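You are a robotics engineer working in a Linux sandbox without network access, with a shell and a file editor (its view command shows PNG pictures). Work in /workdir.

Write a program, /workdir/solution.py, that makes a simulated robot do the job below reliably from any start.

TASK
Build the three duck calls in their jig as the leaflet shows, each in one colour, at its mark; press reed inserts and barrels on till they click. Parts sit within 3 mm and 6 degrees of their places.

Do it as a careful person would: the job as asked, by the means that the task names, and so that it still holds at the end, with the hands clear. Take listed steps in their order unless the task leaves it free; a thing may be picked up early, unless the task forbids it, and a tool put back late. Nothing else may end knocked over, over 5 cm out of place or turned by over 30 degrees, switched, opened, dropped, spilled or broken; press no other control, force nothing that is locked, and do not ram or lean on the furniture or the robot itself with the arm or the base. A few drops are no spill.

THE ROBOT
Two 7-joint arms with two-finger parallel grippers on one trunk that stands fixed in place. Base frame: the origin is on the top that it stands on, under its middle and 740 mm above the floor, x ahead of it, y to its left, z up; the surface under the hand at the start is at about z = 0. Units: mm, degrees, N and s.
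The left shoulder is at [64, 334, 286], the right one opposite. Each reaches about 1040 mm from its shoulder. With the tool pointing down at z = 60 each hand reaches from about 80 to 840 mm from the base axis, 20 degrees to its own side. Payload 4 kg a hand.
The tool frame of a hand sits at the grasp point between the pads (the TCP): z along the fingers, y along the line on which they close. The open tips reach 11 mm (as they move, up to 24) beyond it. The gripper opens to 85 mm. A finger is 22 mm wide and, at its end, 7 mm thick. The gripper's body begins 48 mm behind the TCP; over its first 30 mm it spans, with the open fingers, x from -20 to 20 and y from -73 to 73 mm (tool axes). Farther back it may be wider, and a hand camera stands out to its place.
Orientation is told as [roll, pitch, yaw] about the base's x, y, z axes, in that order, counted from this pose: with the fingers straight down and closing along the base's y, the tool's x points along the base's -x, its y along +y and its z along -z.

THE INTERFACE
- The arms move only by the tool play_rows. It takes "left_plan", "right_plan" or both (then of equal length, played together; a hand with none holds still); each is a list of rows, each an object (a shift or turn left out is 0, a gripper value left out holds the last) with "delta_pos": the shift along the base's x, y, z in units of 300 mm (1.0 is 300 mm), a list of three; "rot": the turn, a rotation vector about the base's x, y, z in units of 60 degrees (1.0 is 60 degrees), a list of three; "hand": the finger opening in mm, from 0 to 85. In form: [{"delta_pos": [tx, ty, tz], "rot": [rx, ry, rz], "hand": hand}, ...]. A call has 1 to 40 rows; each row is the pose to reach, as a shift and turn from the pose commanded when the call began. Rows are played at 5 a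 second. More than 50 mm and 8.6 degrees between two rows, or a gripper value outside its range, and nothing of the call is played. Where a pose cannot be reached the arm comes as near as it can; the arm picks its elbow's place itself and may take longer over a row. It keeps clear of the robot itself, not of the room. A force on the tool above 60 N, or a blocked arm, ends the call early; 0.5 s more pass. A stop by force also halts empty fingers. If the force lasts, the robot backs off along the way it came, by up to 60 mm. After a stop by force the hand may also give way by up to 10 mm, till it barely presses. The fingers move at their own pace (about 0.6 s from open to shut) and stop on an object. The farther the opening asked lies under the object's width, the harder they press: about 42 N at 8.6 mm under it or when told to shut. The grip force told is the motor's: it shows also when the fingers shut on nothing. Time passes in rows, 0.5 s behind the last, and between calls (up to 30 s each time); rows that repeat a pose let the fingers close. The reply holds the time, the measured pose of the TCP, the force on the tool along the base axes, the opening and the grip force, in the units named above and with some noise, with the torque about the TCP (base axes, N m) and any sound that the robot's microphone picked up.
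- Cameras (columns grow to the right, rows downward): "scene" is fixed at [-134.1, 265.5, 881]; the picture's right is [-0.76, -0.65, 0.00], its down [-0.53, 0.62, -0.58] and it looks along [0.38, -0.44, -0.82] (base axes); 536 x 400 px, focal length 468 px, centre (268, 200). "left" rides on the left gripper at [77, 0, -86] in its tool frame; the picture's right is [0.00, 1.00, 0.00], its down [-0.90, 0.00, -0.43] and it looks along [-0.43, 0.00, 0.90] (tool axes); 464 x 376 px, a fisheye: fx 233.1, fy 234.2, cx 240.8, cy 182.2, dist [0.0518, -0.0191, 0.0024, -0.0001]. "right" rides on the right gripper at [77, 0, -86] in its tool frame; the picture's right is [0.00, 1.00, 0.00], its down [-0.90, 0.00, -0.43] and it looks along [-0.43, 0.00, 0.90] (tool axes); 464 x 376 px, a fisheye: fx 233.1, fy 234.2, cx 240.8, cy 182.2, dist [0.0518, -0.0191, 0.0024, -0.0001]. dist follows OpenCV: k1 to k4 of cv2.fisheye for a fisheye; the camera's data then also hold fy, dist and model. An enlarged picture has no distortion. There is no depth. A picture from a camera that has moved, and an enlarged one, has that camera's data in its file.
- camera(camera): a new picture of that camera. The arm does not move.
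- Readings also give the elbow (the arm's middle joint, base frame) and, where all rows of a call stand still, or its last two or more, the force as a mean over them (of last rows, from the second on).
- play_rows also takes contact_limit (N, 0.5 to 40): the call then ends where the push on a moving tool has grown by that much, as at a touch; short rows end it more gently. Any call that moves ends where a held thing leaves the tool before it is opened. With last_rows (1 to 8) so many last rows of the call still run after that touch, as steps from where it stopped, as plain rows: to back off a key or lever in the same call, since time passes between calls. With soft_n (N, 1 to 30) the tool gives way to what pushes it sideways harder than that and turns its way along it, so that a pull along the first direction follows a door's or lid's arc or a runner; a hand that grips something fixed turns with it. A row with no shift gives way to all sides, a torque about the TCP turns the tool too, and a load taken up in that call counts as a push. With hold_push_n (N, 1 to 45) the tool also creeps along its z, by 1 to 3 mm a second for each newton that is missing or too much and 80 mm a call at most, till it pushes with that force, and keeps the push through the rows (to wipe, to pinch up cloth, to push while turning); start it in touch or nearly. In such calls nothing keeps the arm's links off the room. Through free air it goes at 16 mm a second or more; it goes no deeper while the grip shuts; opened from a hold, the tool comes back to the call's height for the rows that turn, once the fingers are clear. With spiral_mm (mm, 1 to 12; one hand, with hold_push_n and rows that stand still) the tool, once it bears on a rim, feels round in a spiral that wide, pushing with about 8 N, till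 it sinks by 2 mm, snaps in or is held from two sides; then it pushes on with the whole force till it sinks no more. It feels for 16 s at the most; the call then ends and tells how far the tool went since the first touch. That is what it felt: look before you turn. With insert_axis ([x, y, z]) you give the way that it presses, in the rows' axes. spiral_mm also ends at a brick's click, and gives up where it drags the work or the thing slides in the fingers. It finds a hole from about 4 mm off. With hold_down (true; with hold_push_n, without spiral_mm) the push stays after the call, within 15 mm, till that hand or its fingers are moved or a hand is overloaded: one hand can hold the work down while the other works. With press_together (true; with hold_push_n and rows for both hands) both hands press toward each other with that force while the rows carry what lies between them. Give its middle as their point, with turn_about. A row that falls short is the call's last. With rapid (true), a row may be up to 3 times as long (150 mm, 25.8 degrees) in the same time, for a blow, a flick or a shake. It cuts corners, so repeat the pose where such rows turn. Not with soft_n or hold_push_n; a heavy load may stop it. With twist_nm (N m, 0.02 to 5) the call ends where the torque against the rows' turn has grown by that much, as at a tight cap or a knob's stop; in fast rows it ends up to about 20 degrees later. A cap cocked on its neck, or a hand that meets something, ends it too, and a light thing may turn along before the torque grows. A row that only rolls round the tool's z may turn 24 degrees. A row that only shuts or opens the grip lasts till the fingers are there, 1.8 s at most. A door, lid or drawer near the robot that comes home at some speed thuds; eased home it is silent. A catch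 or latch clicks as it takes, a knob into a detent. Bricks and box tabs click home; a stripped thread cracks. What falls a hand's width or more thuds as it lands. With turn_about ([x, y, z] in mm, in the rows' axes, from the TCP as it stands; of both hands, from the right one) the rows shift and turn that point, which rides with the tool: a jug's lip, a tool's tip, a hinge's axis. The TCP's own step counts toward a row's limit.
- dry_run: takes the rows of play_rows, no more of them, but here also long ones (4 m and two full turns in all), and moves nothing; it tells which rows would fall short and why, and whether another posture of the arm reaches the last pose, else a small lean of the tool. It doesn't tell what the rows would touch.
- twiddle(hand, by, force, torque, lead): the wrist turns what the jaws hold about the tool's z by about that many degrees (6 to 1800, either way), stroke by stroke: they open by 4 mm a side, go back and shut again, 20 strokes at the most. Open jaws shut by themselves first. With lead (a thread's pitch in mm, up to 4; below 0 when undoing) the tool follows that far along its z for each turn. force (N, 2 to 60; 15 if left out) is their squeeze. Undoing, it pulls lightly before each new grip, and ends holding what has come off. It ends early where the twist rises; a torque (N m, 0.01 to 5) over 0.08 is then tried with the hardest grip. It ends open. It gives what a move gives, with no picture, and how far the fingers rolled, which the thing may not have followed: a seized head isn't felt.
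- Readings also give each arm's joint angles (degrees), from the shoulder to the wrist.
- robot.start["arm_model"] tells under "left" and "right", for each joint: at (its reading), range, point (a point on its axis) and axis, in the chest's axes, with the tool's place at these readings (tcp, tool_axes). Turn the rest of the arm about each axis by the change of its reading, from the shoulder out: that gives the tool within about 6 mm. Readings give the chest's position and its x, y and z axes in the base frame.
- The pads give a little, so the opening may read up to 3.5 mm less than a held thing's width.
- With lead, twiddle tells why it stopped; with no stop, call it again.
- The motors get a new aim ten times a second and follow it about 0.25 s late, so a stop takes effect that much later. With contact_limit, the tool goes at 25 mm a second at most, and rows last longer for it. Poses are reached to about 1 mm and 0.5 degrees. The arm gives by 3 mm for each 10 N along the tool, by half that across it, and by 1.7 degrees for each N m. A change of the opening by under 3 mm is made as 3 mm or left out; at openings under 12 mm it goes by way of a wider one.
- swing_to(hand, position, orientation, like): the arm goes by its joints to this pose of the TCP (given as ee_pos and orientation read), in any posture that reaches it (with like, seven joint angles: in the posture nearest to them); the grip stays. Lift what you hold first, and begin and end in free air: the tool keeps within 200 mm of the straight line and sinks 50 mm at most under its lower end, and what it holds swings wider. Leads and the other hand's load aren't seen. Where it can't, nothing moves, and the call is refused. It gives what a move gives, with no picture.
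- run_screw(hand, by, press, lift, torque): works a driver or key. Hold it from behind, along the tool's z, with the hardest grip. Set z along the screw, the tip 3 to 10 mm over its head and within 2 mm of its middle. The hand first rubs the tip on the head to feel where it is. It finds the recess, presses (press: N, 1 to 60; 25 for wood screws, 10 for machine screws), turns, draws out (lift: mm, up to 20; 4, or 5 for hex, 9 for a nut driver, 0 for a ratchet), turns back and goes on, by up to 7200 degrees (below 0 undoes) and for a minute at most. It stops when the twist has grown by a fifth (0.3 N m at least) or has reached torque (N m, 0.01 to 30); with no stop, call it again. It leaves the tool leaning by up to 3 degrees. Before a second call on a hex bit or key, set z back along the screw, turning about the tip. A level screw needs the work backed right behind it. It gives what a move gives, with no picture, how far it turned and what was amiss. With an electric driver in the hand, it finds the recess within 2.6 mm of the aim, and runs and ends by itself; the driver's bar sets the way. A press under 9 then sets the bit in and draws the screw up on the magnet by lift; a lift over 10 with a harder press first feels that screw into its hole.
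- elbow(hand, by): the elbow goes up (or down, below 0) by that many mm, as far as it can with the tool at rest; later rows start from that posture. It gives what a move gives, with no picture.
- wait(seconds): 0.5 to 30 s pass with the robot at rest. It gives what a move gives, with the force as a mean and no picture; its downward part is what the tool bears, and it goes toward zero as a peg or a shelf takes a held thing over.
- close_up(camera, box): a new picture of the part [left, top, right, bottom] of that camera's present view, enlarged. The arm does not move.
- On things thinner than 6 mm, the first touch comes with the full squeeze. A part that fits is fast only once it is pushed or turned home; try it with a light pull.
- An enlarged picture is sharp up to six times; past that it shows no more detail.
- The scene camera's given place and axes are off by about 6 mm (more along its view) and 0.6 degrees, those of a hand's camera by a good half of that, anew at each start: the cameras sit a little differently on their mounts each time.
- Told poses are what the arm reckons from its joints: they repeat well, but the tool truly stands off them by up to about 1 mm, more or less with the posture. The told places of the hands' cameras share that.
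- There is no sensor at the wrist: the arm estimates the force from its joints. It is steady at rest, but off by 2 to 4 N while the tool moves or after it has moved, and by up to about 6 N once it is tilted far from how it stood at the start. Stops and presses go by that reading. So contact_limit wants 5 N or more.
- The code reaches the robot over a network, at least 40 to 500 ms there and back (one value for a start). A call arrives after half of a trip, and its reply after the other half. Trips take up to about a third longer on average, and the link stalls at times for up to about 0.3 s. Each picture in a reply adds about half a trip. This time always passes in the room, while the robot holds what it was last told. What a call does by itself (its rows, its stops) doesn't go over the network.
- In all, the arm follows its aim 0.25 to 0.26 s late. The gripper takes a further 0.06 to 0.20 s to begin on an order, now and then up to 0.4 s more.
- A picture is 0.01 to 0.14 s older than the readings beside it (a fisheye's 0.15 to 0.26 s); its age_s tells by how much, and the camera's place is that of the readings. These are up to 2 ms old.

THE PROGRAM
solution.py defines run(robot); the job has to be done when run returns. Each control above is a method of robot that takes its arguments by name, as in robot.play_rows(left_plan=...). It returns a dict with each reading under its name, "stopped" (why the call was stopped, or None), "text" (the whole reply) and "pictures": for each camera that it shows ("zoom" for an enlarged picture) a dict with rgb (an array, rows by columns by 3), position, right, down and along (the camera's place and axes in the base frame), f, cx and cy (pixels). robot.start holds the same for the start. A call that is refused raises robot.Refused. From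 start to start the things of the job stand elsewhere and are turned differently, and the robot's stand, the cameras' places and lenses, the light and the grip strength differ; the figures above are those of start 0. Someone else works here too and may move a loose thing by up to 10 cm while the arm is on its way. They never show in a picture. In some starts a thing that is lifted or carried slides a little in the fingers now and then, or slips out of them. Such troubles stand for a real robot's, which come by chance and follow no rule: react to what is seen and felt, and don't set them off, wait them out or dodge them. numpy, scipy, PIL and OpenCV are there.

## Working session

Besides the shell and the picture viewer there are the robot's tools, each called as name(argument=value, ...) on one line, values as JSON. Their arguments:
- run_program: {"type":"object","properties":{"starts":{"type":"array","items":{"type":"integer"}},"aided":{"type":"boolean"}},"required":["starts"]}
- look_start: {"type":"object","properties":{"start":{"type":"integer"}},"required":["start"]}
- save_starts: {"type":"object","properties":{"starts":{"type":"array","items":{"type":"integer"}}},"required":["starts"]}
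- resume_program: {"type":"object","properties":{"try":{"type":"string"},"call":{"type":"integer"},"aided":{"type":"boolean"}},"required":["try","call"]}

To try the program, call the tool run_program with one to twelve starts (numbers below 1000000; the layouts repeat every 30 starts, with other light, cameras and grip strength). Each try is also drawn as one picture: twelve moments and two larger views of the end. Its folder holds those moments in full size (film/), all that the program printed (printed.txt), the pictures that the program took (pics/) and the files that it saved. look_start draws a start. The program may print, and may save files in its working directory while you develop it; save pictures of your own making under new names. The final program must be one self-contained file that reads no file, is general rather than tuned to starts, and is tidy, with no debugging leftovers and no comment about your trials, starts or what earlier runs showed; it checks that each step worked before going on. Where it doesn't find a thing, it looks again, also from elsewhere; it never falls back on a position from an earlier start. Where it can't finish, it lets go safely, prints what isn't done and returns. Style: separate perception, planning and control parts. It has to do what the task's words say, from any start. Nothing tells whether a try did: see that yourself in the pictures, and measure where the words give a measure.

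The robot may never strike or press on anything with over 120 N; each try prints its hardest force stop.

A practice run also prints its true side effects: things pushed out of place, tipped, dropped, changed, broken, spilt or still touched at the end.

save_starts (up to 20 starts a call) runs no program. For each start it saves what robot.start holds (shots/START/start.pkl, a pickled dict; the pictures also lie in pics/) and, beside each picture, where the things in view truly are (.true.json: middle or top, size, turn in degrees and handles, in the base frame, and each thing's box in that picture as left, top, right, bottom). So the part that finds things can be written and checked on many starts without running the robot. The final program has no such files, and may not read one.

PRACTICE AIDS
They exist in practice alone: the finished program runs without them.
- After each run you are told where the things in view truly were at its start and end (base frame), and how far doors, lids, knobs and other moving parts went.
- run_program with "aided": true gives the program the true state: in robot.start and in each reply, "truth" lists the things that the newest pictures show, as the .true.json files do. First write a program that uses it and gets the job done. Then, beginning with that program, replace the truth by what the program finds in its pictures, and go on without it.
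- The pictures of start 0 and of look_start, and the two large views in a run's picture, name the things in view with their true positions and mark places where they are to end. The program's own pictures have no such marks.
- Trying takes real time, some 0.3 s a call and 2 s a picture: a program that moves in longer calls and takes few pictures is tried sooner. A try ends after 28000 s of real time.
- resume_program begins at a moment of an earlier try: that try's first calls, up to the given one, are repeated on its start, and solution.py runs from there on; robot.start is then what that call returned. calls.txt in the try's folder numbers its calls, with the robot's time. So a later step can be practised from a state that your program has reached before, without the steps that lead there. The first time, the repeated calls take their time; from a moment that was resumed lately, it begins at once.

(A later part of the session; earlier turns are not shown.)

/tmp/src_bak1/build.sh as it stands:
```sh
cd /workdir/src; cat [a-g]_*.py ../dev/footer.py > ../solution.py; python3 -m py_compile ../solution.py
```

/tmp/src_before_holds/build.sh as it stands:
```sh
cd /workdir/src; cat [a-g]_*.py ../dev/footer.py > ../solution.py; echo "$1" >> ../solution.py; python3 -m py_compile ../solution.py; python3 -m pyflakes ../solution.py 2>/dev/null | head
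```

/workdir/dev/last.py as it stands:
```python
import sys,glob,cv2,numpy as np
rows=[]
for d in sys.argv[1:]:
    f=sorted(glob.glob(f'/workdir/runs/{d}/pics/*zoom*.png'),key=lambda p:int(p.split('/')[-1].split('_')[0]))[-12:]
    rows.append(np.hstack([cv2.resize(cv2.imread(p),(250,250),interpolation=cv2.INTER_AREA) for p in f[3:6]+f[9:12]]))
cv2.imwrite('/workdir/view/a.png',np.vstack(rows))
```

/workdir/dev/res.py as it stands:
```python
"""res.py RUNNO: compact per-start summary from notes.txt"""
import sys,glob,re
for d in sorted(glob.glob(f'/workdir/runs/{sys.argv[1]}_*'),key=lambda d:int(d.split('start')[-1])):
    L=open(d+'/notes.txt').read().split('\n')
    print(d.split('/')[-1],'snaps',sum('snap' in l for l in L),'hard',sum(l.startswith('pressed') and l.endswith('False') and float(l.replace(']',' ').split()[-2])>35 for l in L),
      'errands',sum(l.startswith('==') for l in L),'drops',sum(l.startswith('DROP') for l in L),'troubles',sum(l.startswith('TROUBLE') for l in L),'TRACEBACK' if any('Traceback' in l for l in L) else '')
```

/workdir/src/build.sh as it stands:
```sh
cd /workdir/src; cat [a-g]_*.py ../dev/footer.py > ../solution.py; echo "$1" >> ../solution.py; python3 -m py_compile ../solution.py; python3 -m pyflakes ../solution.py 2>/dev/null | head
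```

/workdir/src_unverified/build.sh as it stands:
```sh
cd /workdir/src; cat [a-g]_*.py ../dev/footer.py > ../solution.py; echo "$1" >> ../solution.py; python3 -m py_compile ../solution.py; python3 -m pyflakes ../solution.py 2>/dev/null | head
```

run_program(starts=[132,133])

```text
start 132: the program ran to its end; ended at 1855 s after 852 calls; force stops 0; side effects: none; picture: runs/047_start132/film.png
truly, at the start (base frame, mm): orange call bell middle [343.0, 185.0, 37.0], turned -23.0 degrees; brass band middle [263.0, -298.0, 7.0], turned -159.0 degrees; green call bell middle [217.0, 179.0, 37.0], turned 26.0 degrees; brass band middle [183.0, -204.0, 7.0], turned 52.0 degrees; white call bell middle [293.0, 63.0, 37.0], turned -48.0 degrees; brass band middle [346.0, -443.0, 7.0], turned -52.0 degrees; orange reed insert middle [484.0, 15.0, 39.0], turned -85.0 degrees; orange call barrel middle [435.0, -151.0, 16.0], turned 109.0 degrees; green reed insert middle [480.0, 63.0, 39.0], turned -85.0 degrees; green call barrel middle [230.0, -440.0, 16.0], turned -62.0 degrees; white reed insert middle [476.0, 111.0, 39.0], turned -85.0 degrees; white call barrel middle [243.0, -95.0, 16.0], turned -118.0 degrees; reed block middle [480.0, 63.0, 10.0], turned -85.0 degrees; duck call set leaflet middle [603.0, -249.0, 133.0], turned -87.0 degrees
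truly, at the end (base frame, mm): orange call bell middle [343.0, 185.0, 37.0], turned -23.0 degrees; brass band middle [263.0, -298.0, 7.0], turned -159.0 degrees; green call bell middle [217.0, 179.0, 37.0], turned 26.0 degrees; brass band middle [183.0, -204.0, 7.0], turned 52.0 degrees; white call bell middle [293.0, 63.0, 37.0], turned -48.0 degrees; brass band middle [346.0, -443.0, 7.0], turned -52.0 degrees; orange reed insert middle [421.0, -360.0, 8.0], turned 1.0 degrees; orange call barrel middle [427.0, -125.0, 43.0], turned 127.0 degrees; green reed insert middle [448.0, 450.0, 8.0], turned 26.0 degrees; green call barrel middle [330.0, 331.0, 17.0], turned -141.0 degrees; white reed insert middle [476.0, 111.0, 39.0], turned -85.0 degrees; white call barrel middle [502.0, 259.0, 17.0], turned -31.0 degrees; reed block middle [480.0, 63.0, 10.0], turned -85.0 degrees
orange barrel 2 lean 75 the left hand ended 416 mm short: stopped in row 6 (left han lost (array([ -52., -395.,   26.]), 88)
green barrel 2 lean 60  (array([-3., -1.,  0.]), 0)
green barrel 64 lean 75  (array([-0.,  1., -3.]), 0)
white barrel 2 lean 90  (array([-3.,  1.,  0.]), 0)
white barrel 64 lean 75  (array([ 22., -12.,   0.]), 3)
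orange insert 12 lean 75  (array([0., 1., 0.]), 0)
orange insert 54 lean 75  (array([ 1., -0., -0.]), 1)
green insert 12 lean 75  (array([-1.,  0.,  0.]), 1)
green insert 54 lean 75  (array([-2., -1., -0.]), 3)

start 133: the program ran to its end; ended at 1718 s after 714 calls; force stops 0; side effects: none; picture: runs/047_start133/film.png
truly, at the start (base frame, mm): orange call bell middle [230.0, 135.0, 37.0], turned -142.0 degrees; brass band middle [442.0, -213.0, 7.0], turned 163.0 degrees; green call bell middle [101.0, 109.0, 37.0], turned 50.0 degrees; brass band middle [60.0, -223.0, 7.0], turned -176.0 degrees; white call bell middle [393.0, 40.0, 37.0], turned -124.0 degrees; brass band middle [69.0, -442.0, 7.0], turned -114.0 degrees; orange reed insert middle [385.0, 112.0, 39.0], turned -61.0 degrees; orange call barrel middle [225.0, -341.0, 16.0], turned 13.0 degrees; green reed insert middle [362.0, 155.0, 39.0], turned -61.0 degrees; green call barrel middle [391.0, -356.0, 16.0], turned 153.0 degrees; white reed insert middle [339.0, 197.0, 39.0], turned -61.0 degrees; white call barrel middle [208.0, -79.0, 16.0], turned 123.0 degrees; duck call set leaflet middle [596.0, -121.0, 133.0], turned -87.0 degrees; reed block middle [362.0, 155.0, 10.0], turned -61.0 degrees
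truly, at the end (base frame, mm): orange call bell middle [230.0, 135.0, 37.0], turned -142.0 degrees; brass band middle [442.0, -213.0, 7.0], turned 163.0 degrees; green call bell middle [101.0, 109.0, 37.0], turned 50.0 degrees; brass band middle [60.0, -223.0, 7.0], turned -176.0 degrees; white call bell middle [393.0, 40.0, 37.0], turned -124.0 degrees; brass band middle [69.0, -442.0, 7.0], turned -114.0 degrees; orange reed insert middle [330.0, 360.0, 8.0], turned -180.0 degrees; orange call barrel middle [481.0, 269.0, 17.0], turned 155.0 degrees; green reed insert middle [421.0, 361.0, 8.0], turned 153.0 degrees; green call barrel middle [483.0, -479.0, 17.0], turned -168.0 degrees; white reed insert middle [339.0, 197.0, 39.0], turned -61.0 degrees; white call barrel middle [331.0, -361.0, 17.0], turned 39.0 degrees; reed block middle [362.0, 155.0, 10.0], turned -61.0 degrees
orange barrel 2 lean 75  (array([-3.,  1.,  0.]), 0)
orange barrel 64 lean 90  (array([ 1., -0.,  0.]), 0)
green barrel 2 lean 90  (array([-3., -1.,  0.]), 0)
green barrel 64 lean 90  (array([3., 2., 0.]), 1)
white barrel 2 lean 75  (array([2., 0., 0.]), 0)
white barrel 64 lean 75  (array([ 1., -1.,  0.]), 0)
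orange insert 12 lean 75  (array([0., 1., 0.]), 0)
orange insert 54 lean 75  (array([-0.,  0.,  0.]), 0)
green insert 12 lean 60  (array([ 1.,  0., -0.]), 3)
green insert 54 lean 60  (array([1., 1., 0.]), 0)
```

```bash
cd /workdir; python3 dev/final.py; cp solution.py dev/clean_048.py; sh src/build.sh; python3 -m py_compile solution.py; grep -c "def note" solution.py; grep -c "def relay" solution.py
```

```text
unused: ['run']
2271 lines; longer than 120/130/140: 39 0 0
1
0
```

run_program(starts=[134,135,136,137,138,139,140,141,142,143,144,145])

```text
start 134: the program ran to its end; ended at 1448 s after 830 calls; force stops 0; side effects: none; picture: runs/048_start134/film.png
truly, at the start (base frame, mm): orange call bell middle [175.0, 24.0, 37.0], turned 147.0 degrees; brass band middle [431.0, -172.0, 7.0], turned -43.0 degrees; green call bell middle [293.0, 163.0, 37.0], turned 77.0 degrees; brass band middle [448.0, -78.0, 7.0], turned -15.0 degrees; white call bell middle [278.0, 235.0, 37.0], turned 70.0 degrees; brass band middle [218.0, -163.0, 7.0], turned 120.0 degrees; orange reed insert middle [481.0, 55.0, 39.0], turned -78.0 degrees; orange call barrel middle [359.0, -239.0, 16.0], turned 100.0 degrees; green reed insert middle [471.0, 102.0, 39.0], turned -78.0 degrees; green call barrel middle [243.0, -56.0, 16.0], turned -105.0 degrees; white reed insert middle [461.0, 149.0, 39.0], turned -78.0 degrees; white call barrel middle [237.0, -260.0, 16.0], turned -66.0 degrees; reed block middle [471.0, 102.0, 10.0], turned -78.0 degrees; duck call set leaflet middle [648.0, -19.0, 133.0], turned -89.0 degrees
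truly, at the end (base frame, mm): orange call bell middle [358.0, 70.0, 45.0], turned 147.0 degrees; brass band middle [357.0, -15.0, 63.0], turned -42.0 degrees; green call bell middle [357.0, -15.0, 45.0], turned 77.0 degrees; brass band middle [358.0, 70.0, 63.0], turned -15.0 degrees; white call bell middle [359.0, -100.0, 45.0], turned 69.0 degrees; brass band middle [359.0, -99.0, 63.0], turned 119.0 degrees; orange reed insert middle [358.0, 70.0, 95.0], turned -90.0 degrees; orange call barrel middle [358.0, 70.0, 105.0], turned 84.0 degrees; green reed insert middle [357.0, -15.0, 95.0], turned -89.0 degrees; green call barrel middle [357.0, -15.0, 105.0], turned -169.0 degrees; white reed insert middle [359.0, -100.0, 95.0], turned -91.0 degrees; white call barrel middle [358.0, -100.0, 105.0], turned -93.0 degrees
orange call: the orange barrel isn't where it was
white call: the white barrel has turned in the fingers

start 135: the program ran to its end; ended at 1068 s after 585 calls; force stops 0; side effects: none; picture: runs/048_start135/film.png
truly, at the start (base frame, mm): orange call bell middle [236.0, -30.0, 37.0], turned 58.0 degrees; brass band middle [266.0, 103.0, 7.0], turned 180.0 degrees; green call bell middle [484.0, -93.0, 37.0], turned -36.0 degrees; brass band middle [387.0, -270.0, 7.0], turned 65.0 degrees; white call bell middle [93.0, 236.0, 37.0], turned -130.0 degrees; brass band middle [250.0, -147.0, 7.0], turned -104.0 degrees; orange reed insert middle [441.0, 173.0, 39.0], turned -96.0 degrees; orange call barrel middle [488.0, -203.0, 16.0], turned -104.0 degrees; green reed insert middle [446.0, 220.0, 39.0], turned -96.0 degrees; green call barrel middle [163.0, -71.0, 16.0], turned 74.0 degrees; white reed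 insert middle [451.0, 268.0, 39.0], turned -96.0 degrees; white call barrel middle [433.0, -437.0, 16.0], turned 123.0 degrees; duck call set leaflet middle [634.0, -14.0, 133.0], turned -89.0 degrees; reed block middle [446.0, 220.0, 10.0], turned -96.0 degrees
truly, at the end (base frame, mm): orange call bell middle [359.0, 70.0, 45.0], turned 59.0 degrees; brass band middle [358.0, 70.0, 63.0], turned -180.0 degrees; green call bell middle [358.0, -16.0, 45.0], turned -36.0 degrees; brass band middle [357.0, -100.0, 63.0], turned 65.0 degrees; white call bell middle [357.0, -100.0, 45.0], turned -131.0 degrees; brass band middle [358.0, -15.0, 63.0], turned -104.0 degrees; orange reed insert middle [359.0, 70.0, 95.0], turned -90.0 degrees; orange call barrel middle [358.0, 70.0, 105.0], turned 179.0 degrees; green reed insert middle [358.0, -16.0, 95.0], turned -90.0 degrees; green call barrel middle [358.0, -15.0, 105.0], turned 151.0 degrees; white reed insert middle [357.0, -100.0, 95.0], turned -90.0 degrees; white call barrel middle [358.0, -100.0, 105.0], turned -61.0 degrees

start 136: the program ran to its end; ended at 1228 s after 668 calls; force stops 0; side effects: none; picture: runs/048_start136/film.png
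truly, at the start (base frame, mm): orange call bell middle [458.0, 413.0, 37.0], turned -172.0 degrees; brass band middle [264.0, -222.0, 7.0], turned 36.0 degrees; green call bell middle [415.0, 60.0, 37.0], turned 73.0 degrees; brass band middle [321.0, -120.0, 7.0], turned -113.0 degrees; white call bell middle [241.0, 307.0, 37.0], turned 78.0 degrees; brass band middle [326.0, -257.0, 7.0], turned -42.0 degrees; orange reed insert middle [324.0, 335.0, 39.0], turned -108.0 degrees; orange call barrel middle [205.0, -137.0, 16.0], turned 138.0 degrees; green reed insert middle [338.0, 380.0, 39.0], turned -108.0 degrees; green call barrel middle [178.0, 95.0, 16.0], turned -71.0 degrees; white reed insert middle [353.0, 426.0, 39.0], turned -108.0 degrees; white call barrel middle [472.0, -158.0, 16.0], turned 117.0 degrees; reed block middle [338.0, 380.0, 10.0], turned -108.0 degrees; duck call set leaflet middle [571.0, 130.0, 133.0], turned -89.0 degrees
truly, at the end (base frame, mm): orange call bell middle [307.0, 170.0, 45.0], turned -171.0 degrees; brass band middle [308.0, 86.0, 63.0], turned 38.0 degrees; green call bell middle [308.0, 86.0, 45.0], turned 74.0 degrees; brass band middle [307.0, 170.0, 63.0], turned -139.0 degrees; white call bell middle [309.0, 0.0, 45.0], turned 77.0 degrees; brass band middle [309.0, 0.0, 63.0], turned -43.0 degrees; orange reed insert middle [307.0, 170.0, 95.0], turned -91.0 degrees; orange call barrel middle [307.0, 170.0, 105.0], turned 60.0 degrees; green reed insert middle [308.0, 86.0, 95.0], turned -90.0 degrees; green call barrel middle [308.0, 85.0, 105.0], turned -180.0 degrees; white reed insert middle [309.0, 0.0, 95.0], turned -90.0 degrees; white call barrel middle [309.0, 0.0, 105.0], turned -60.0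 degrees

start 137: the program ran to its end; ended at 1158 s after 633 calls; force stops 0; side effects: none; picture: runs/048_start137/film.png
truly, at the start (base frame, mm): orange call bell middle [472.0, 157.0, 37.0], turned -143.0 degrees; brass band middle [414.0, -11.0, 7.0], turned -139.0 degrees; green call bell middle [297.0, 422.0, 37.0], turned 86.0 degrees; brass band middle [394.0, -92.0, 7.0], turned 103.0 degrees; white call bell middle [423.0, 513.0, 37.0], turned -7.0 degrees; brass band middle [252.0, 124.0, 7.0], turned -107.0 degrees; orange reed insert middle [458.0, 276.0, 39.0], turned -66.0 degrees; orange call barrel middle [517.0, 20.0, 16.0], turned -146.0 degrees; green reed insert middle [438.0, 320.0, 39.0], turned -66.0 degrees; green call barrel middle [179.0, -200.0, 16.0], turned -167.0 degrees; white reed insert middle [418.0, 364.0, 39.0], turned -66.0 degrees; white call barrel middle [287.0, -169.0, 16.0], turned 6.0 degrees; reed block middle [438.0, 320.0, 10.0], turned -66.0 degrees; duck call set leaflet middle [659.0, 185.0, 133.0], turned -90.0 degrees
truly, at the end (base frame, mm): orange call bell middle [358.0, 270.0, 45.0], turned -143.0 degrees; brass band middle [359.0, 186.0, 63.0], turned -137.0 degrees; green call bell middle [359.0, 185.0, 45.0], turned 88.0 degrees; brass band middle [358.0, 100.0, 63.0], turned 103.0 degrees; white call bell middle [358.0, 100.0, 45.0], turned 5.0 degrees; brass band middle [358.0, 270.0, 63.0], turned -106.0 degrees; orange reed insert middle [358.0, 270.0, 95.0], turned -88.0 degrees; orange call barrel middle [359.0, 270.0, 106.0], turned 89.0 degrees; green reed insert middle [359.0, 185.0, 95.0], turned -89.0 degrees; white reed insert middle [358.0, 100.0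, 95.0], turned -90.0 degrees; white call barrel middle [358.0, 100.0, 105.0], turned -180.0 degrees

start 138: the program ran to its end; ended at 1438 s after 646 calls; force stops 0; side effects: none; picture: runs/048_start138/film.png
truly, at the start (base frame, mm): orange call bell middle [194.0, 334.0, 37.0], turned 123.0 degrees; brass band middle [259.0, -208.0, 7.0], turned -117.0 degrees; green call bell middle [450.0, -31.0, 37.0], turned 35.0 degrees; brass band middle [162.0, -352.0, 7.0], turned -115.0 degrees; white call bell middle [179.0, 146.0, 37.0], turned -156.0 degrees; brass band middle [97.0, -156.0, 7.0], turned 35.0 degrees; orange reed insert middle [467.0, 49.0, 39.0], turned -74.0 degrees; orange call barrel middle [343.0, -220.0, 16.0], turned 173.0 degrees; green reed insert middle [454.0, 95.0, 39.0], turned -74.0 degrees; green call barrel middle [355.0, -292.0, 16.0], turned 13.0 degrees; white reed insert middle [441.0, 141.0, 39.0], turned -74.0 degrees; white call barrel middle [377.0, -518.0, 16.0], turned 129.0 degrees; reed block middle [454.0, 95.0, 10.0], turned -74.0 degrees; duck call set leaflet middle [628.0, -65.0, 133.0], turned -90.0 degrees
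truly, at the end (base frame, mm): orange call bell middle [359.0, 19.0, 45.0], turned 123.0 degrees; brass band middle [359.0, 19.0, 63.0], turned -108.0 degrees; green call bell middle [357.0, -64.0, 45.0], turned 36.0 degrees; brass band middle [359.0, -150.0, 63.0], turned -86.0 degrees; white call bell middle [359.0, -150.0, 45.0], turned -162.0 degrees; brass band middle [357.0, -65.0, 63.0], turned 36.0 degrees; orange reed insert middle [359.0, 19.0, 95.0], turned -90.0 degrees; orange call barrel middle [359.0, 19.0, 105.0], turned 19.0 degrees; green reed insert middle [357.0, -64.0, 95.0], turned -90.0 degrees; green call barrel middle [357.0, -64.0, 105.0], turned 150.0 degrees; white reed insert middle [359.0, -150.0, 95.0], turned -90.0 degrees; white call barrel middle [359.0, -150.0, 105.0], turned -71.0 degrees

start 139: the program ran to its end; ended at 1225 s after 612 calls; force stops 0; side effects: none; picture: runs/048_start139/film.png
truly, at the start (base frame, mm): orange call bell middle [310.0, 258.0, 37.0], turned -29.0 degrees; brass band middle [187.0, -193.0, 7.0], turned 19.0 degrees; green call bell middle [490.0, 79.0, 37.0], turned 69.0 degrees; brass band middle [266.0, -191.0, 7.0], turned 56.0 degrees; white call bell middle [110.0, -45.0, 37.0], turned -50.0 degrees; brass band middle [315.0, -421.0, 7.0], turned 117.0 degrees; orange reed insert middle [491.0, 194.0, 39.0], turned -89.0 degrees; orange call barrel middle [438.0, -191.0, 16.0], turned -93.0 degrees; green reed insert middle [491.0, 242.0, 39.0], turned -89.0 degrees; green call barrel middle [374.0, -313.0, 16.0], turned -86.0 degrees; white reed insert middle [491.0, 290.0, 39.0], turned -89.0 degrees; white call barrel middle [239.0, 28.0, 16.0],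 turned 87.0 degrees; reed block middle [491.0, 242.0, 10.0], turned -89.0 degrees; duck call set leaflet middle [659.0, -91.0, 133.0], turned -91.0 degrees
truly, at the end (base frame, mm): orange call bell middle [358.0, 70.0, 45.0], turned -28.0 degrees; brass band middle [358.0, -14.0, 63.0], turned 18.0 degrees; green call bell middle [358.0, -14.0, 45.0], turned 69.0 degrees; brass band middle [358.0, 71.0, 63.0], turned 56.0 degrees; white call bell middle [358.0, -101.0, 45.0], turned -51.0 degrees; brass band middle [358.0, -101.0, 63.0], turned 116.0 degrees; orange reed insert middle [358.0, 70.0, 95.0], turned -90.0 degrees; orange call barrel middle [358.0, 70.0, 105.0], turned -179.0 degrees; green reed insert middle [358.0, -15.0, 95.0], turned -90.0 degrees; green call barrel middle [358.0, -15.0, 105.0], turned 180.0 degrees; white reed insert middle [358.0, -101.0, 95.0], turned -91.0 degrees; white call barrel middle [358.0, -101.0, 105.0], turned 169.0 degrees

start 140: the program ran to its end; ended at 1578 s after 838 calls; force stops 0; side effects: none; picture: runs/048_start140/film.png
truly, at the start (base frame, mm): orange call bell middle [169.0, 67.0, 37.0], turned -114.0 degrees; brass band middle [435.0, -70.0, 7.0], turned -87.0 degrees; green call bell middle [452.0, 85.0, 37.0], turned 65.0 degrees; brass band middle [268.0, -333.0, 7.0], turned 156.0 degrees; white call bell middle [305.0, 77.0, 37.0], turned -171.0 degrees; brass band middle [163.0, -343.0, 7.0], turned 114.0 degrees; orange reed insert middle [382.0, 31.0, 39.0], turned -94.0 degrees; orange call barrel middle [426.0, -208.0, 16.0], turned -125.0 degrees; green reed insert middle [386.0, 79.0, 39.0], turned -94.0 degrees; green call barrel middle [151.0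, -128.0, 16.0], turned 135.0 degrees; white reed insert middle [389.0, 127.0, 39.0], turned -94.0 degrees; white call barrel middle [416.0, -319.0, 16.0], turned 30.0 degrees; duck call set leaflet middle [615.0, -164.0, 133.0], turned -90.0 degrees; reed block middle [385.0, 79.0, 10.0], turned -94.0 degrees
truly, at the end (base frame, mm): orange call bell middle [308.0, -31.0, 45.0], turned -114.0 degrees; brass band middle [308.0, -31.0, 63.0], turned -87.0 degrees; green call bell middle [309.0, -115.0, 45.0], turned 65.0 degrees; brass band middle [308.0, -115.0, 63.0], turned 156.0 degrees; white call bell middle [309.0, -200.0, 45.0], turned -170.0 degrees; brass band middle [309.0, -201.0, 63.0], turned 105.0 degrees; orange reed insert middle [308.0, -31.0, 95.0], turned -90.0 degrees; orange call barrel middle [308.0, -31.0, 105.0], turned 111.0 degrees; green reed insert middle [309.0, -115.0, 95.0], turned -90.0 degrees; green call barrel middle [308.0, -116.0, 105.0], turned -168.0 degrees; white reed insert middle [309.0, -200.0, 95.0], turned -90.0 degrees; white call barrel middle [309.0, -200.0, 105.0], turned -12.0 degrees
white call: the left hand ended 172 mm short: stopped in row 7 (left hand): the held thing left the tool; the commanded pose is now the measured one
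orange call: the right hand ended 510 mm short: stopped in row 5 (right hand): the held thing left the tool; the commanded pose is now the measured one

start 141: the program ran to its end; ended at 1419 s after 743 calls; force stops 0; side effects: none; picture: runs/048_start141/film.png
truly, at the start (base frame, mm): orange call bell middle [460.0, 163.0, 37.0], turned 112.0 degrees; brass band middle [215.0, 101.0, 7.0], turned 49.0 degrees; green call bell middle [268.0, 298.0, 37.0], turned 117.0 degrees; brass band middle [273.0, -205.0, 7.0], turned -20.0 degrees; white call bell middle [335.0, 275.0, 37.0], turned -140.0 degrees; brass band middle [489.0, 50.0, 7.0], turned 73.0 degrees; orange reed insert middle [494.0, 239.0, 39.0], turned -88.0 degrees; orange call barrel middle [465.0, -112.0, 16.0], turned 60.0 degrees; green reed insert middle [492.0, 287.0, 39.0], turned -88.0 degrees; green call barrel middle [268.0, -5.0, 16.0], turned -81.0 degrees; white reed insert middle [490.0, 335.0, 39.0], turned -88.0 degrees; white call barrel middle [463.0, -267.0, 16.0], turned -126.0 degrees; reed block middle [492.0, 287.0, 10.0], turned -88.0 degrees; duck call set leaflet middle [640.0, 124.0, 133.0], turned -90.0 degrees
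truly, at the end (base frame, mm): orange call bell middle [357.0, 171.0, 45.0], turned 111.0 degrees; brass band middle [357.0, 171.0, 63.0], turned 48.0 degrees; green call bell middle [357.0, 85.0, 45.0], turned 117.0 degrees; brass band middle [358.0, 0.0, 63.0], turned -30.0 degrees; white call bell middle [359.0, 0.0, 45.0], turned -140.0 degrees; brass band middle [357.0, 86.0, 63.0], turned 69.0 degrees; orange reed insert middle [357.0, 171.0, 95.0], turned -90.0 degrees; orange call barrel middle [357.0, 171.0, 105.0], turned 90.0 degrees; green reed insert middle [357.0, 85.0, 95.0], turned -90.0 degrees; green call barrel middle [357.0, 85.0, 105.0], turned 166.0 degrees; white reed insert middle [359.0, 0.0, 95.0], turned -90.0 degrees; white call barrel middle [359.0, 0.0, 105.0], turned -59.0 degrees
green call: the brass band isn't where it was

start 142: the program ran to its end; ended at 1197 s after 647 calls; force stops 0; side effects: none; picture: runs/048_start142/film.png
truly, at the start (base frame, mm): orange call bell middle [229.0, 271.0, 37.0], turned 60.0 degrees; brass band middle [362.0, -397.0, 7.0], turned 78.0 degrees; green call bell middle [466.0, -84.0, 37.0], turned -131.0 degrees; brass band middle [480.0, -233.0, 7.0], turned 143.0 degrees; white call bell middle [373.0, 296.0, 37.0], turned 45.0 degrees; brass band middle [285.0, -403.0, 7.0], turned -71.0 degrees; orange reed insert middle [423.0, 102.0, 39.0], turned -99.0 degrees; orange call barrel middle [161.0, -548.0, 16.0], turned 51.0 degrees; green reed insert middle [431.0, 149.0, 39.0], turned -99.0 degrees; green call barrel middle [184.0, -205.0, 16.0], turned -68.0 degrees; white reed insert middle [439.0, 197.0, 39.0], turned -99.0 degrees; white call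 barrel middle [525.0, -510.0, 16.0], turned 102.0 degrees; duck call set leaflet middle [654.0, -181.0, 133.0], turned -91.0 degrees; reed block middle [431.0, 149.0, 10.0], turned -99.0 degrees
truly, at the end (base frame, mm): orange call bell middle [358.0, -30.0, 45.0], turned 67.0 degrees; brass band middle [359.0, -116.0, 63.0], turned 80.0 degrees; green call bell middle [359.0, -116.0, 45.0], turned -130.0 degrees; brass band middle [359.0, -29.0, 63.0], turned 143.0 degrees; white call bell middle [358.0, -200.0, 45.0], turned 104.0 degrees; brass band middle [358.0, -200.0, 63.0], turned -73.0 degrees; orange reed insert middle [358.0, -30.0, 95.0], turned -90.0 degrees; orange call barrel middle [358.0, -29.0, 105.0], turned 75.0 degrees; green reed insert middle [359.0, -116.0, 95.0], turned -90.0 degrees; green call barrel middle [359.0, -116.0, 105.0], turned -40.0 degrees; white reed insert middle [358.0, -200.0, 95.0], turned -90.0 degrees; white call barrel middle [358.0, -200.0, 105.0], turned -60.0 degrees

start 143: the program ran to its end; ended at 1289 s after 730 calls; force stops 0; side effects: none; picture: runs/048_start143/film.png
truly, at the start (base frame, mm): orange call bell middle [253.0, 27.0, 37.0], turned -54.0 degrees; brass band middle [258.0, 211.0, 7.0], turned 53.0 degrees; green call bell middle [108.0, 109.0, 37.0], turned 72.0 degrees; brass band middle [355.0, -300.0, 7.0], turned 147.0 degrees; white call bell middle [272.0, 405.0, 37.0], turned -160.0 degrees; brass band middle [207.0, -270.0, 7.0], turned -124.0 degrees; orange reed insert middle [388.0, 281.0, 39.0], turned -71.0 degrees; orange call barrel middle [459.0, -183.0, 16.0], turned 91.0 degrees; green reed insert middle [373.0, 327.0, 39.0], turned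 -71.0 degrees; green call barrel middle [427.0, 118.0, 16.0], turned -64.0 degrees; white reed insert middle [357.0, 372.0, 39.0], turned -71.0 degrees; white call barrel middle [343.0, -201.0, 16.0], turned -28.0 degrees; reed block middle [373.0, 327.0, 10.0], turned -71.0 degrees; duck call set leaflet middle [645.0, 79.0, 133.0], turned -85.0 degrees
truly, at the end (base frame, mm): orange call bell middle [359.0, 171.0, 45.0], turned -56.0 degrees; brass band middle [358.0, 170.0, 63.0], turned 48.0 degrees; green call bell middle [358.0, 85.0, 45.0], turned 73.0 degrees; brass band middle [359.0, 85.0, 63.0], turned 148.0 degrees; white call bell middle [358.0, 0.0, 45.0], turned -163.0 degrees; brass band middle [358.0, 0.0, 63.0], turned -124.0 degrees; orange reed insert middle [359.0, 171.0, 95.0], turned -89.0 degrees; orange call barrel middle [359.0, 170.0, 105.0], turned -120.0 degrees; green reed insert middle [358.0, 85.0, 95.0], turned -88.0 degrees; green call barrel middle [358.0, 85.0, 105.0], turned -168.0 degrees; white reed insert middle [358.0, 0.0, 95.0], turned -87.0 degrees; white call barrel middle [358.0, 0.0, 105.0], turned -60.0 degrees
green call: the fingers met something on the way to the green barrel

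start 144: the program ran to its end; ended at 1209 s after 637 calls; force stops 0; side effects: none; picture: runs/048_start144/film.png
truly, at the start (base frame, mm): orange call bell middle [282.0, 1.0, 37.0], turned 149.0 degrees; brass band middle [-7.0, -254.0, 7.0], turned 131.0 degrees; green call bell middle [9.0, -104.0, 37.0], turned 175.0 degrees; brass band middle [284.0, -79.0, 7.0], turned -158.0 degrees; white call bell middle [99.0, 214.0, 37.0], turned 26.0 degrees; brass band middle [276.0, -169.0, 7.0], turned 73.0 degrees; orange reed insert middle [233.0, 137.0, 39.0], turned -64.0 degrees; orange call barrel middle [247.0, -381.0, 16.0], turned 54.0 degrees; green reed insert middle [211.0, 180.0, 39.0], turned -64.0 degrees; green call barrel middle [181.0, -253.0, 16.0], turned 52.0 degrees; white reed insert middle [190.0, 223.0, 39.0], turned -64.0 degrees; white call barrel middle [-69.0, -409.0, 16.0], turned 177.0 degrees; duck call set leaflet middle [452.0, -111.0, 133.0], turned -86.0 degrees
truly, at the end (base frame, mm): orange call bell middle [158.0, 70.0, 45.0], turned 148.0 degrees; brass band middle [158.0, -101.0, 63.0], turned 102.0 degrees; green call bell middle [158.0, -16.0, 45.0], turned 174.0 degrees; brass band middle [158.0, 70.0, 63.0], turned -129.0 degrees; white call bell middle [158.0, -101.0, 45.0], turned 116.0 degrees; brass band middle [158.0, -16.0, 63.0], turned 72.0 degrees; orange reed insert middle [158.0, 70.0, 95.0], turned -90.0 degrees; orange call barrel middle [158.0, 70.0, 105.0], turned 30.0 degrees; green reed insert middle [158.0, -16.0, 95.0], turned -90.0 degrees; green call barrel middle [158.0, -16.0, 105.0], turned 0.0 degrees; white reed insert middle [158.0, -101.0, 95.0], turned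 -90.0 degrees; white call barrel middle [158.0, -101.0, 105.0], turned 11.0 degrees

start 145: the program ran to its end; ended at 1637 s after 784 calls; force stops 0; side effects: none; picture: runs/048_start145/film.png
truly, at the start (base frame, mm): orange call bell middle [142.0, 10.0, 37.0], turned -52.0 degrees; brass band middle [466.0, -77.0, 7.0], turned 7.0 degrees; green call bell middle [213.0, -50.0, 37.0], turned -96.0 degrees; brass band middle [435.0, -145.0, 7.0], turned -159.0 degrees; white call bell middle [448.0, 95.0, 37.0], turned 147.0 degrees; brass band middle [212.0, -168.0, 7.0], turned 5.0 degrees; orange reed insert middle [349.0, 186.0, 39.0], turned -86.0 degrees; orange call barrel middle [105.0, -61.0, 16.0], turned -6.0 degrees; green reed insert middle [345.0, 234.0, 39.0], turned -86.0 degrees; green call barrel middle [177.0, -271.0, 16.0], turned 97.0 degrees; white reed insert middle [342.0, 281.0, 39.0], turned -86.0 degrees; white call barrel middle [347.0, -269.0, 16.0], turned -173.0 degrees; reed block middle [345.0, 234.0, 10.0], turned -86.0 degrees; duck call set leaflet middle [612.0, -78.0, 133.0], turned -91.0 degrees
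truly, at the end (base frame, mm): orange call bell middle [308.0, 20.0, 45.0], turned -51.0 degrees; brass band middle [308.0, 20.0, 63.0], turned 24.0 degrees; green call bell middle [308.0, -66.0, 45.0], turned -96.0 degrees; brass band middle [308.0, -151.0, 63.0], turned -155.0 degrees; white call bell middle [308.0, -151.0, 45.0], turned 146.0 degrees; brass band middle [308.0, -66.0, 63.0], turned 17.0 degrees; orange reed insert middle [308.0, 20.0, 95.0], turned -90.0 degrees; orange call barrel middle [308.0, 20.0, 105.0], turned 179.0 degrees; green reed insert middle [308.0, -66.0, 95.0], turned -90.0 degrees; green call barrel middle [309.0, -66.0, 105.0], turned -60.0 degrees; white reed insert middle [308.0, -151.0, 95.0], turned -90.0 degrees; white call barrel middle [308.0, -151.0, 105.0], turned -169.0 degrees
orange call: the brass band isn't between the fingers
```

```bash
cd /workdir; python3 dev/res.py 048; grep -E "^(==|pressed|lowered|verify|home)" runs/048_start137/notes.txt | tail -19 | cut -c1-110; grep -B9 -A1 "met something" runs/048_start143/notes.txt | cut -c1-170; grep -E "green barrel" runs/048_start143/notes.txt | tail -9 | cut -c1-150; python3 dev/last.py 048_start137
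```

```text
048_start134 snaps 6 hard 0 errands 15 drops 0 troubles 2 
048_start135 snaps 6 hard 0 errands 12 drops 0 troubles 0 
048_start136 snaps 6 hard 0 errands 12 drops 0 troubles 0 
048_start137 snaps 6 hard 0 errands 13 drops 0 troubles 0 
048_start138 snaps 6 hard 0 errands 14 drops 0 troubles 0 
048_start139 snaps 6 hard 0 errands 13 drops 0 troubles 0 
048_start140 snaps 6 hard 0 errands 15 drops 0 troubles 2 
048_start141 snaps 6 hard 0 errands 14 drops 0 troubles 1 
048_start142 snaps 6 hard 0 errands 14 drops 0 troubles 0 
048_start143 snaps 6 hard 0 errands 14 drops 0 troubles 1 
048_start144 snaps 6 hard 0 errands 13 drops 0 troubles 0 
048_start145 snaps 6 hard 0 errands 14 drops 0 troubles 1 
== orange barrel left 1.9 put_on [  -0.     47.   -146.38] [ -0.   -45.   -89.92]
lowered [ 0.48  0.12 14.82] [ 0.7 -0.7  2.5]
pressed [ 1.49 -0.25  0.58] [ 0.1 -0.3 15.1] True
home? [0. 0. 0.] 0.0 0.0
== green barrel left 3.98 lay_down [ 0.   -2.   12.95] [ 0.   -2.   72.95]
== green barrel right 2.41 put_on [   0.     47.   -107.12] [ -0.   -45.     0.09]
lowered [-0.14  0.7  14.55] [0.1 0.3 0.2]
pressed [ 1.69  1.42 -0.43] [-1.2 -4.5 16. ] True
home? [0. 0. 0.] 0.0 0.0
== white barrel right 4.36 put_on [-0.   27.    6.05] [  0.   -65.     0.08]
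lowered [ 0.09 -0.37 14.57] [0.8 0.5 0.3]
pressed [ 0.16  0.77 -0.75] [-1.4 -2.1 18. ] True
home? [0. 0. 0.] 0.0 0.0
verify orange barrel 1.08
home? [-0.11 -0.99 -0.11] 0.99 0.0
verify green barrel 0.92
home? [ 0.11 -0.07 -1.09] 0.31 0.0
verify white barrel 0.94
home? [-0.01 -0.71 -0.82] 0.37 0.0
home? [0. 0. 0.] 0.0 0.0
== green barrel right 5.61 lay_down [ -0.    17.   -63.82] [ -0.    17.   -93.82]
pic 128 pick t 889.5
other end 0.75
near green barrel 1.4 [-0.21 -0.16  0.  ] [ 0.   -0.    0.02]
  heard 894.7 None stopped in row 2 (right hand): the force on the tool changed by as much as was asked; the commanded pose now l
stopped short [ 1.72 -1.59  5.83] [-0.9  0.   0.3]
  heard 895.9 None stopped in row 2 (right hand): the force on the tool changed by as much as was asked; the commanded pose now l
stopped short [ 2.62 -0.29  5.13] [-1.6  0.   0.8]
TROUBLE 899.2 the fingers met something on the way to the green barrel
leaflet 0.49 [551.05  73.73   0.  ]
pic 177 study green barrel t 1010.7
examine green barrel [0.89 0.52 0.47 0.39] 1.28 (array([427.27, 117.67,  15.45]), array([ 0.44, -0.9 , -0.03]), array([-0.01,  0.02, -1.  ]))
== green barrel right 5.89 lay_down [ -0.   17.  -63.7] [  0.   17.  -93.7]
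near green barrel 1.47 [0.22 0.01 0.  ] [ 0.   -0.   -0.09]
pic 182 study green barrel t 1109.8
examine green barrel [0.89 0.53 0.38 0.38] 1.37 (array([ 477.32, -327.91,   15.29]), array([-0.06, -1.  , -0.03]), array([ 0.  ,  0.03, -1.  ]))
== green barrel right 1.43 put_on [  0.    47.   -93.66] [ -0.   -45.     0.02]
near green barrel 1.25 [ 0.11 -0.05  0.  ] [ 0.   -0.   -0.07]
verify green barrel 1.26
```

View /workdir/view/a.png

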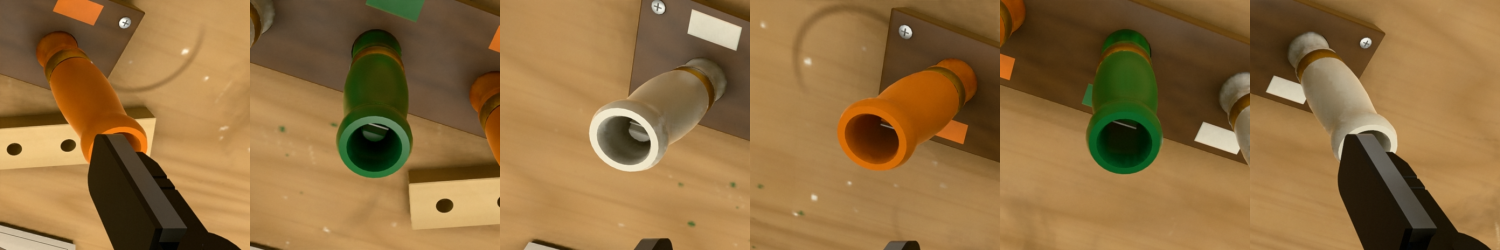

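```bash
cd /workdir && python3 dev/final.py && wc -l solution.py && python3 -m py_compile solution.py && grep -n -i -E "note\(|open\(|pickle|debug|trial|start [0-9]|run [0-9]|truth|aided|TODO|imwrite|savez" solution.py | head -30; cmp solution.py dev/clean_048.py && echo same
```

```text
unused: ['run']
2271 lines; longer than 120/130/140: 39 0 0
2271 solution.py
813:        trials = (pivot @ shift(steps * (spread[0], spread[0], 0)) @ turn(Z, steps[:, 2] * spread[1])
815:        scores = rating(trials.reshape(-1, 4, 4)).reshape(len(best), -1)
816:        best, scores = trials[np.arange(len(best)), scores.argmax(1)], scores.max(1)
902:        trial = thing.at(pose_at(x))
903:        return [match for match in (visible_edges(view, trial, others) for view in views) if len(match.points) > 8]
919:            trials = elite[random.integers(len(elite), size=1500)] + random.normal(size=(1500, len(x))) * width
920:            trials[:len(elite)] = elite
922:            columns = np.clip(np.rint(2 * (trials @ slopes + reach)), 0, 4 * reach).astype(int)
923:            merit = blurred[np.arange(len(blurred)), columns].mean(1) - 0.002 * ((x + trials) ** 2).sum(1)
924:            elite, width = trials[np.argsort(-merit)[:40]], width * 0.5
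1251:        trials = [part.at(pose) for pose in rough for pose in variants(part.at(pose))]
1252:        trials = sorted(trials, key=lambda trial: -likeness(views, trial, others))[:24]
1253:        fits = sorted((fit_part(views, trial, others, 3, 6, 2.5, 3) for trial in trials), key=lambda item: -item[0])[:3]
same
```

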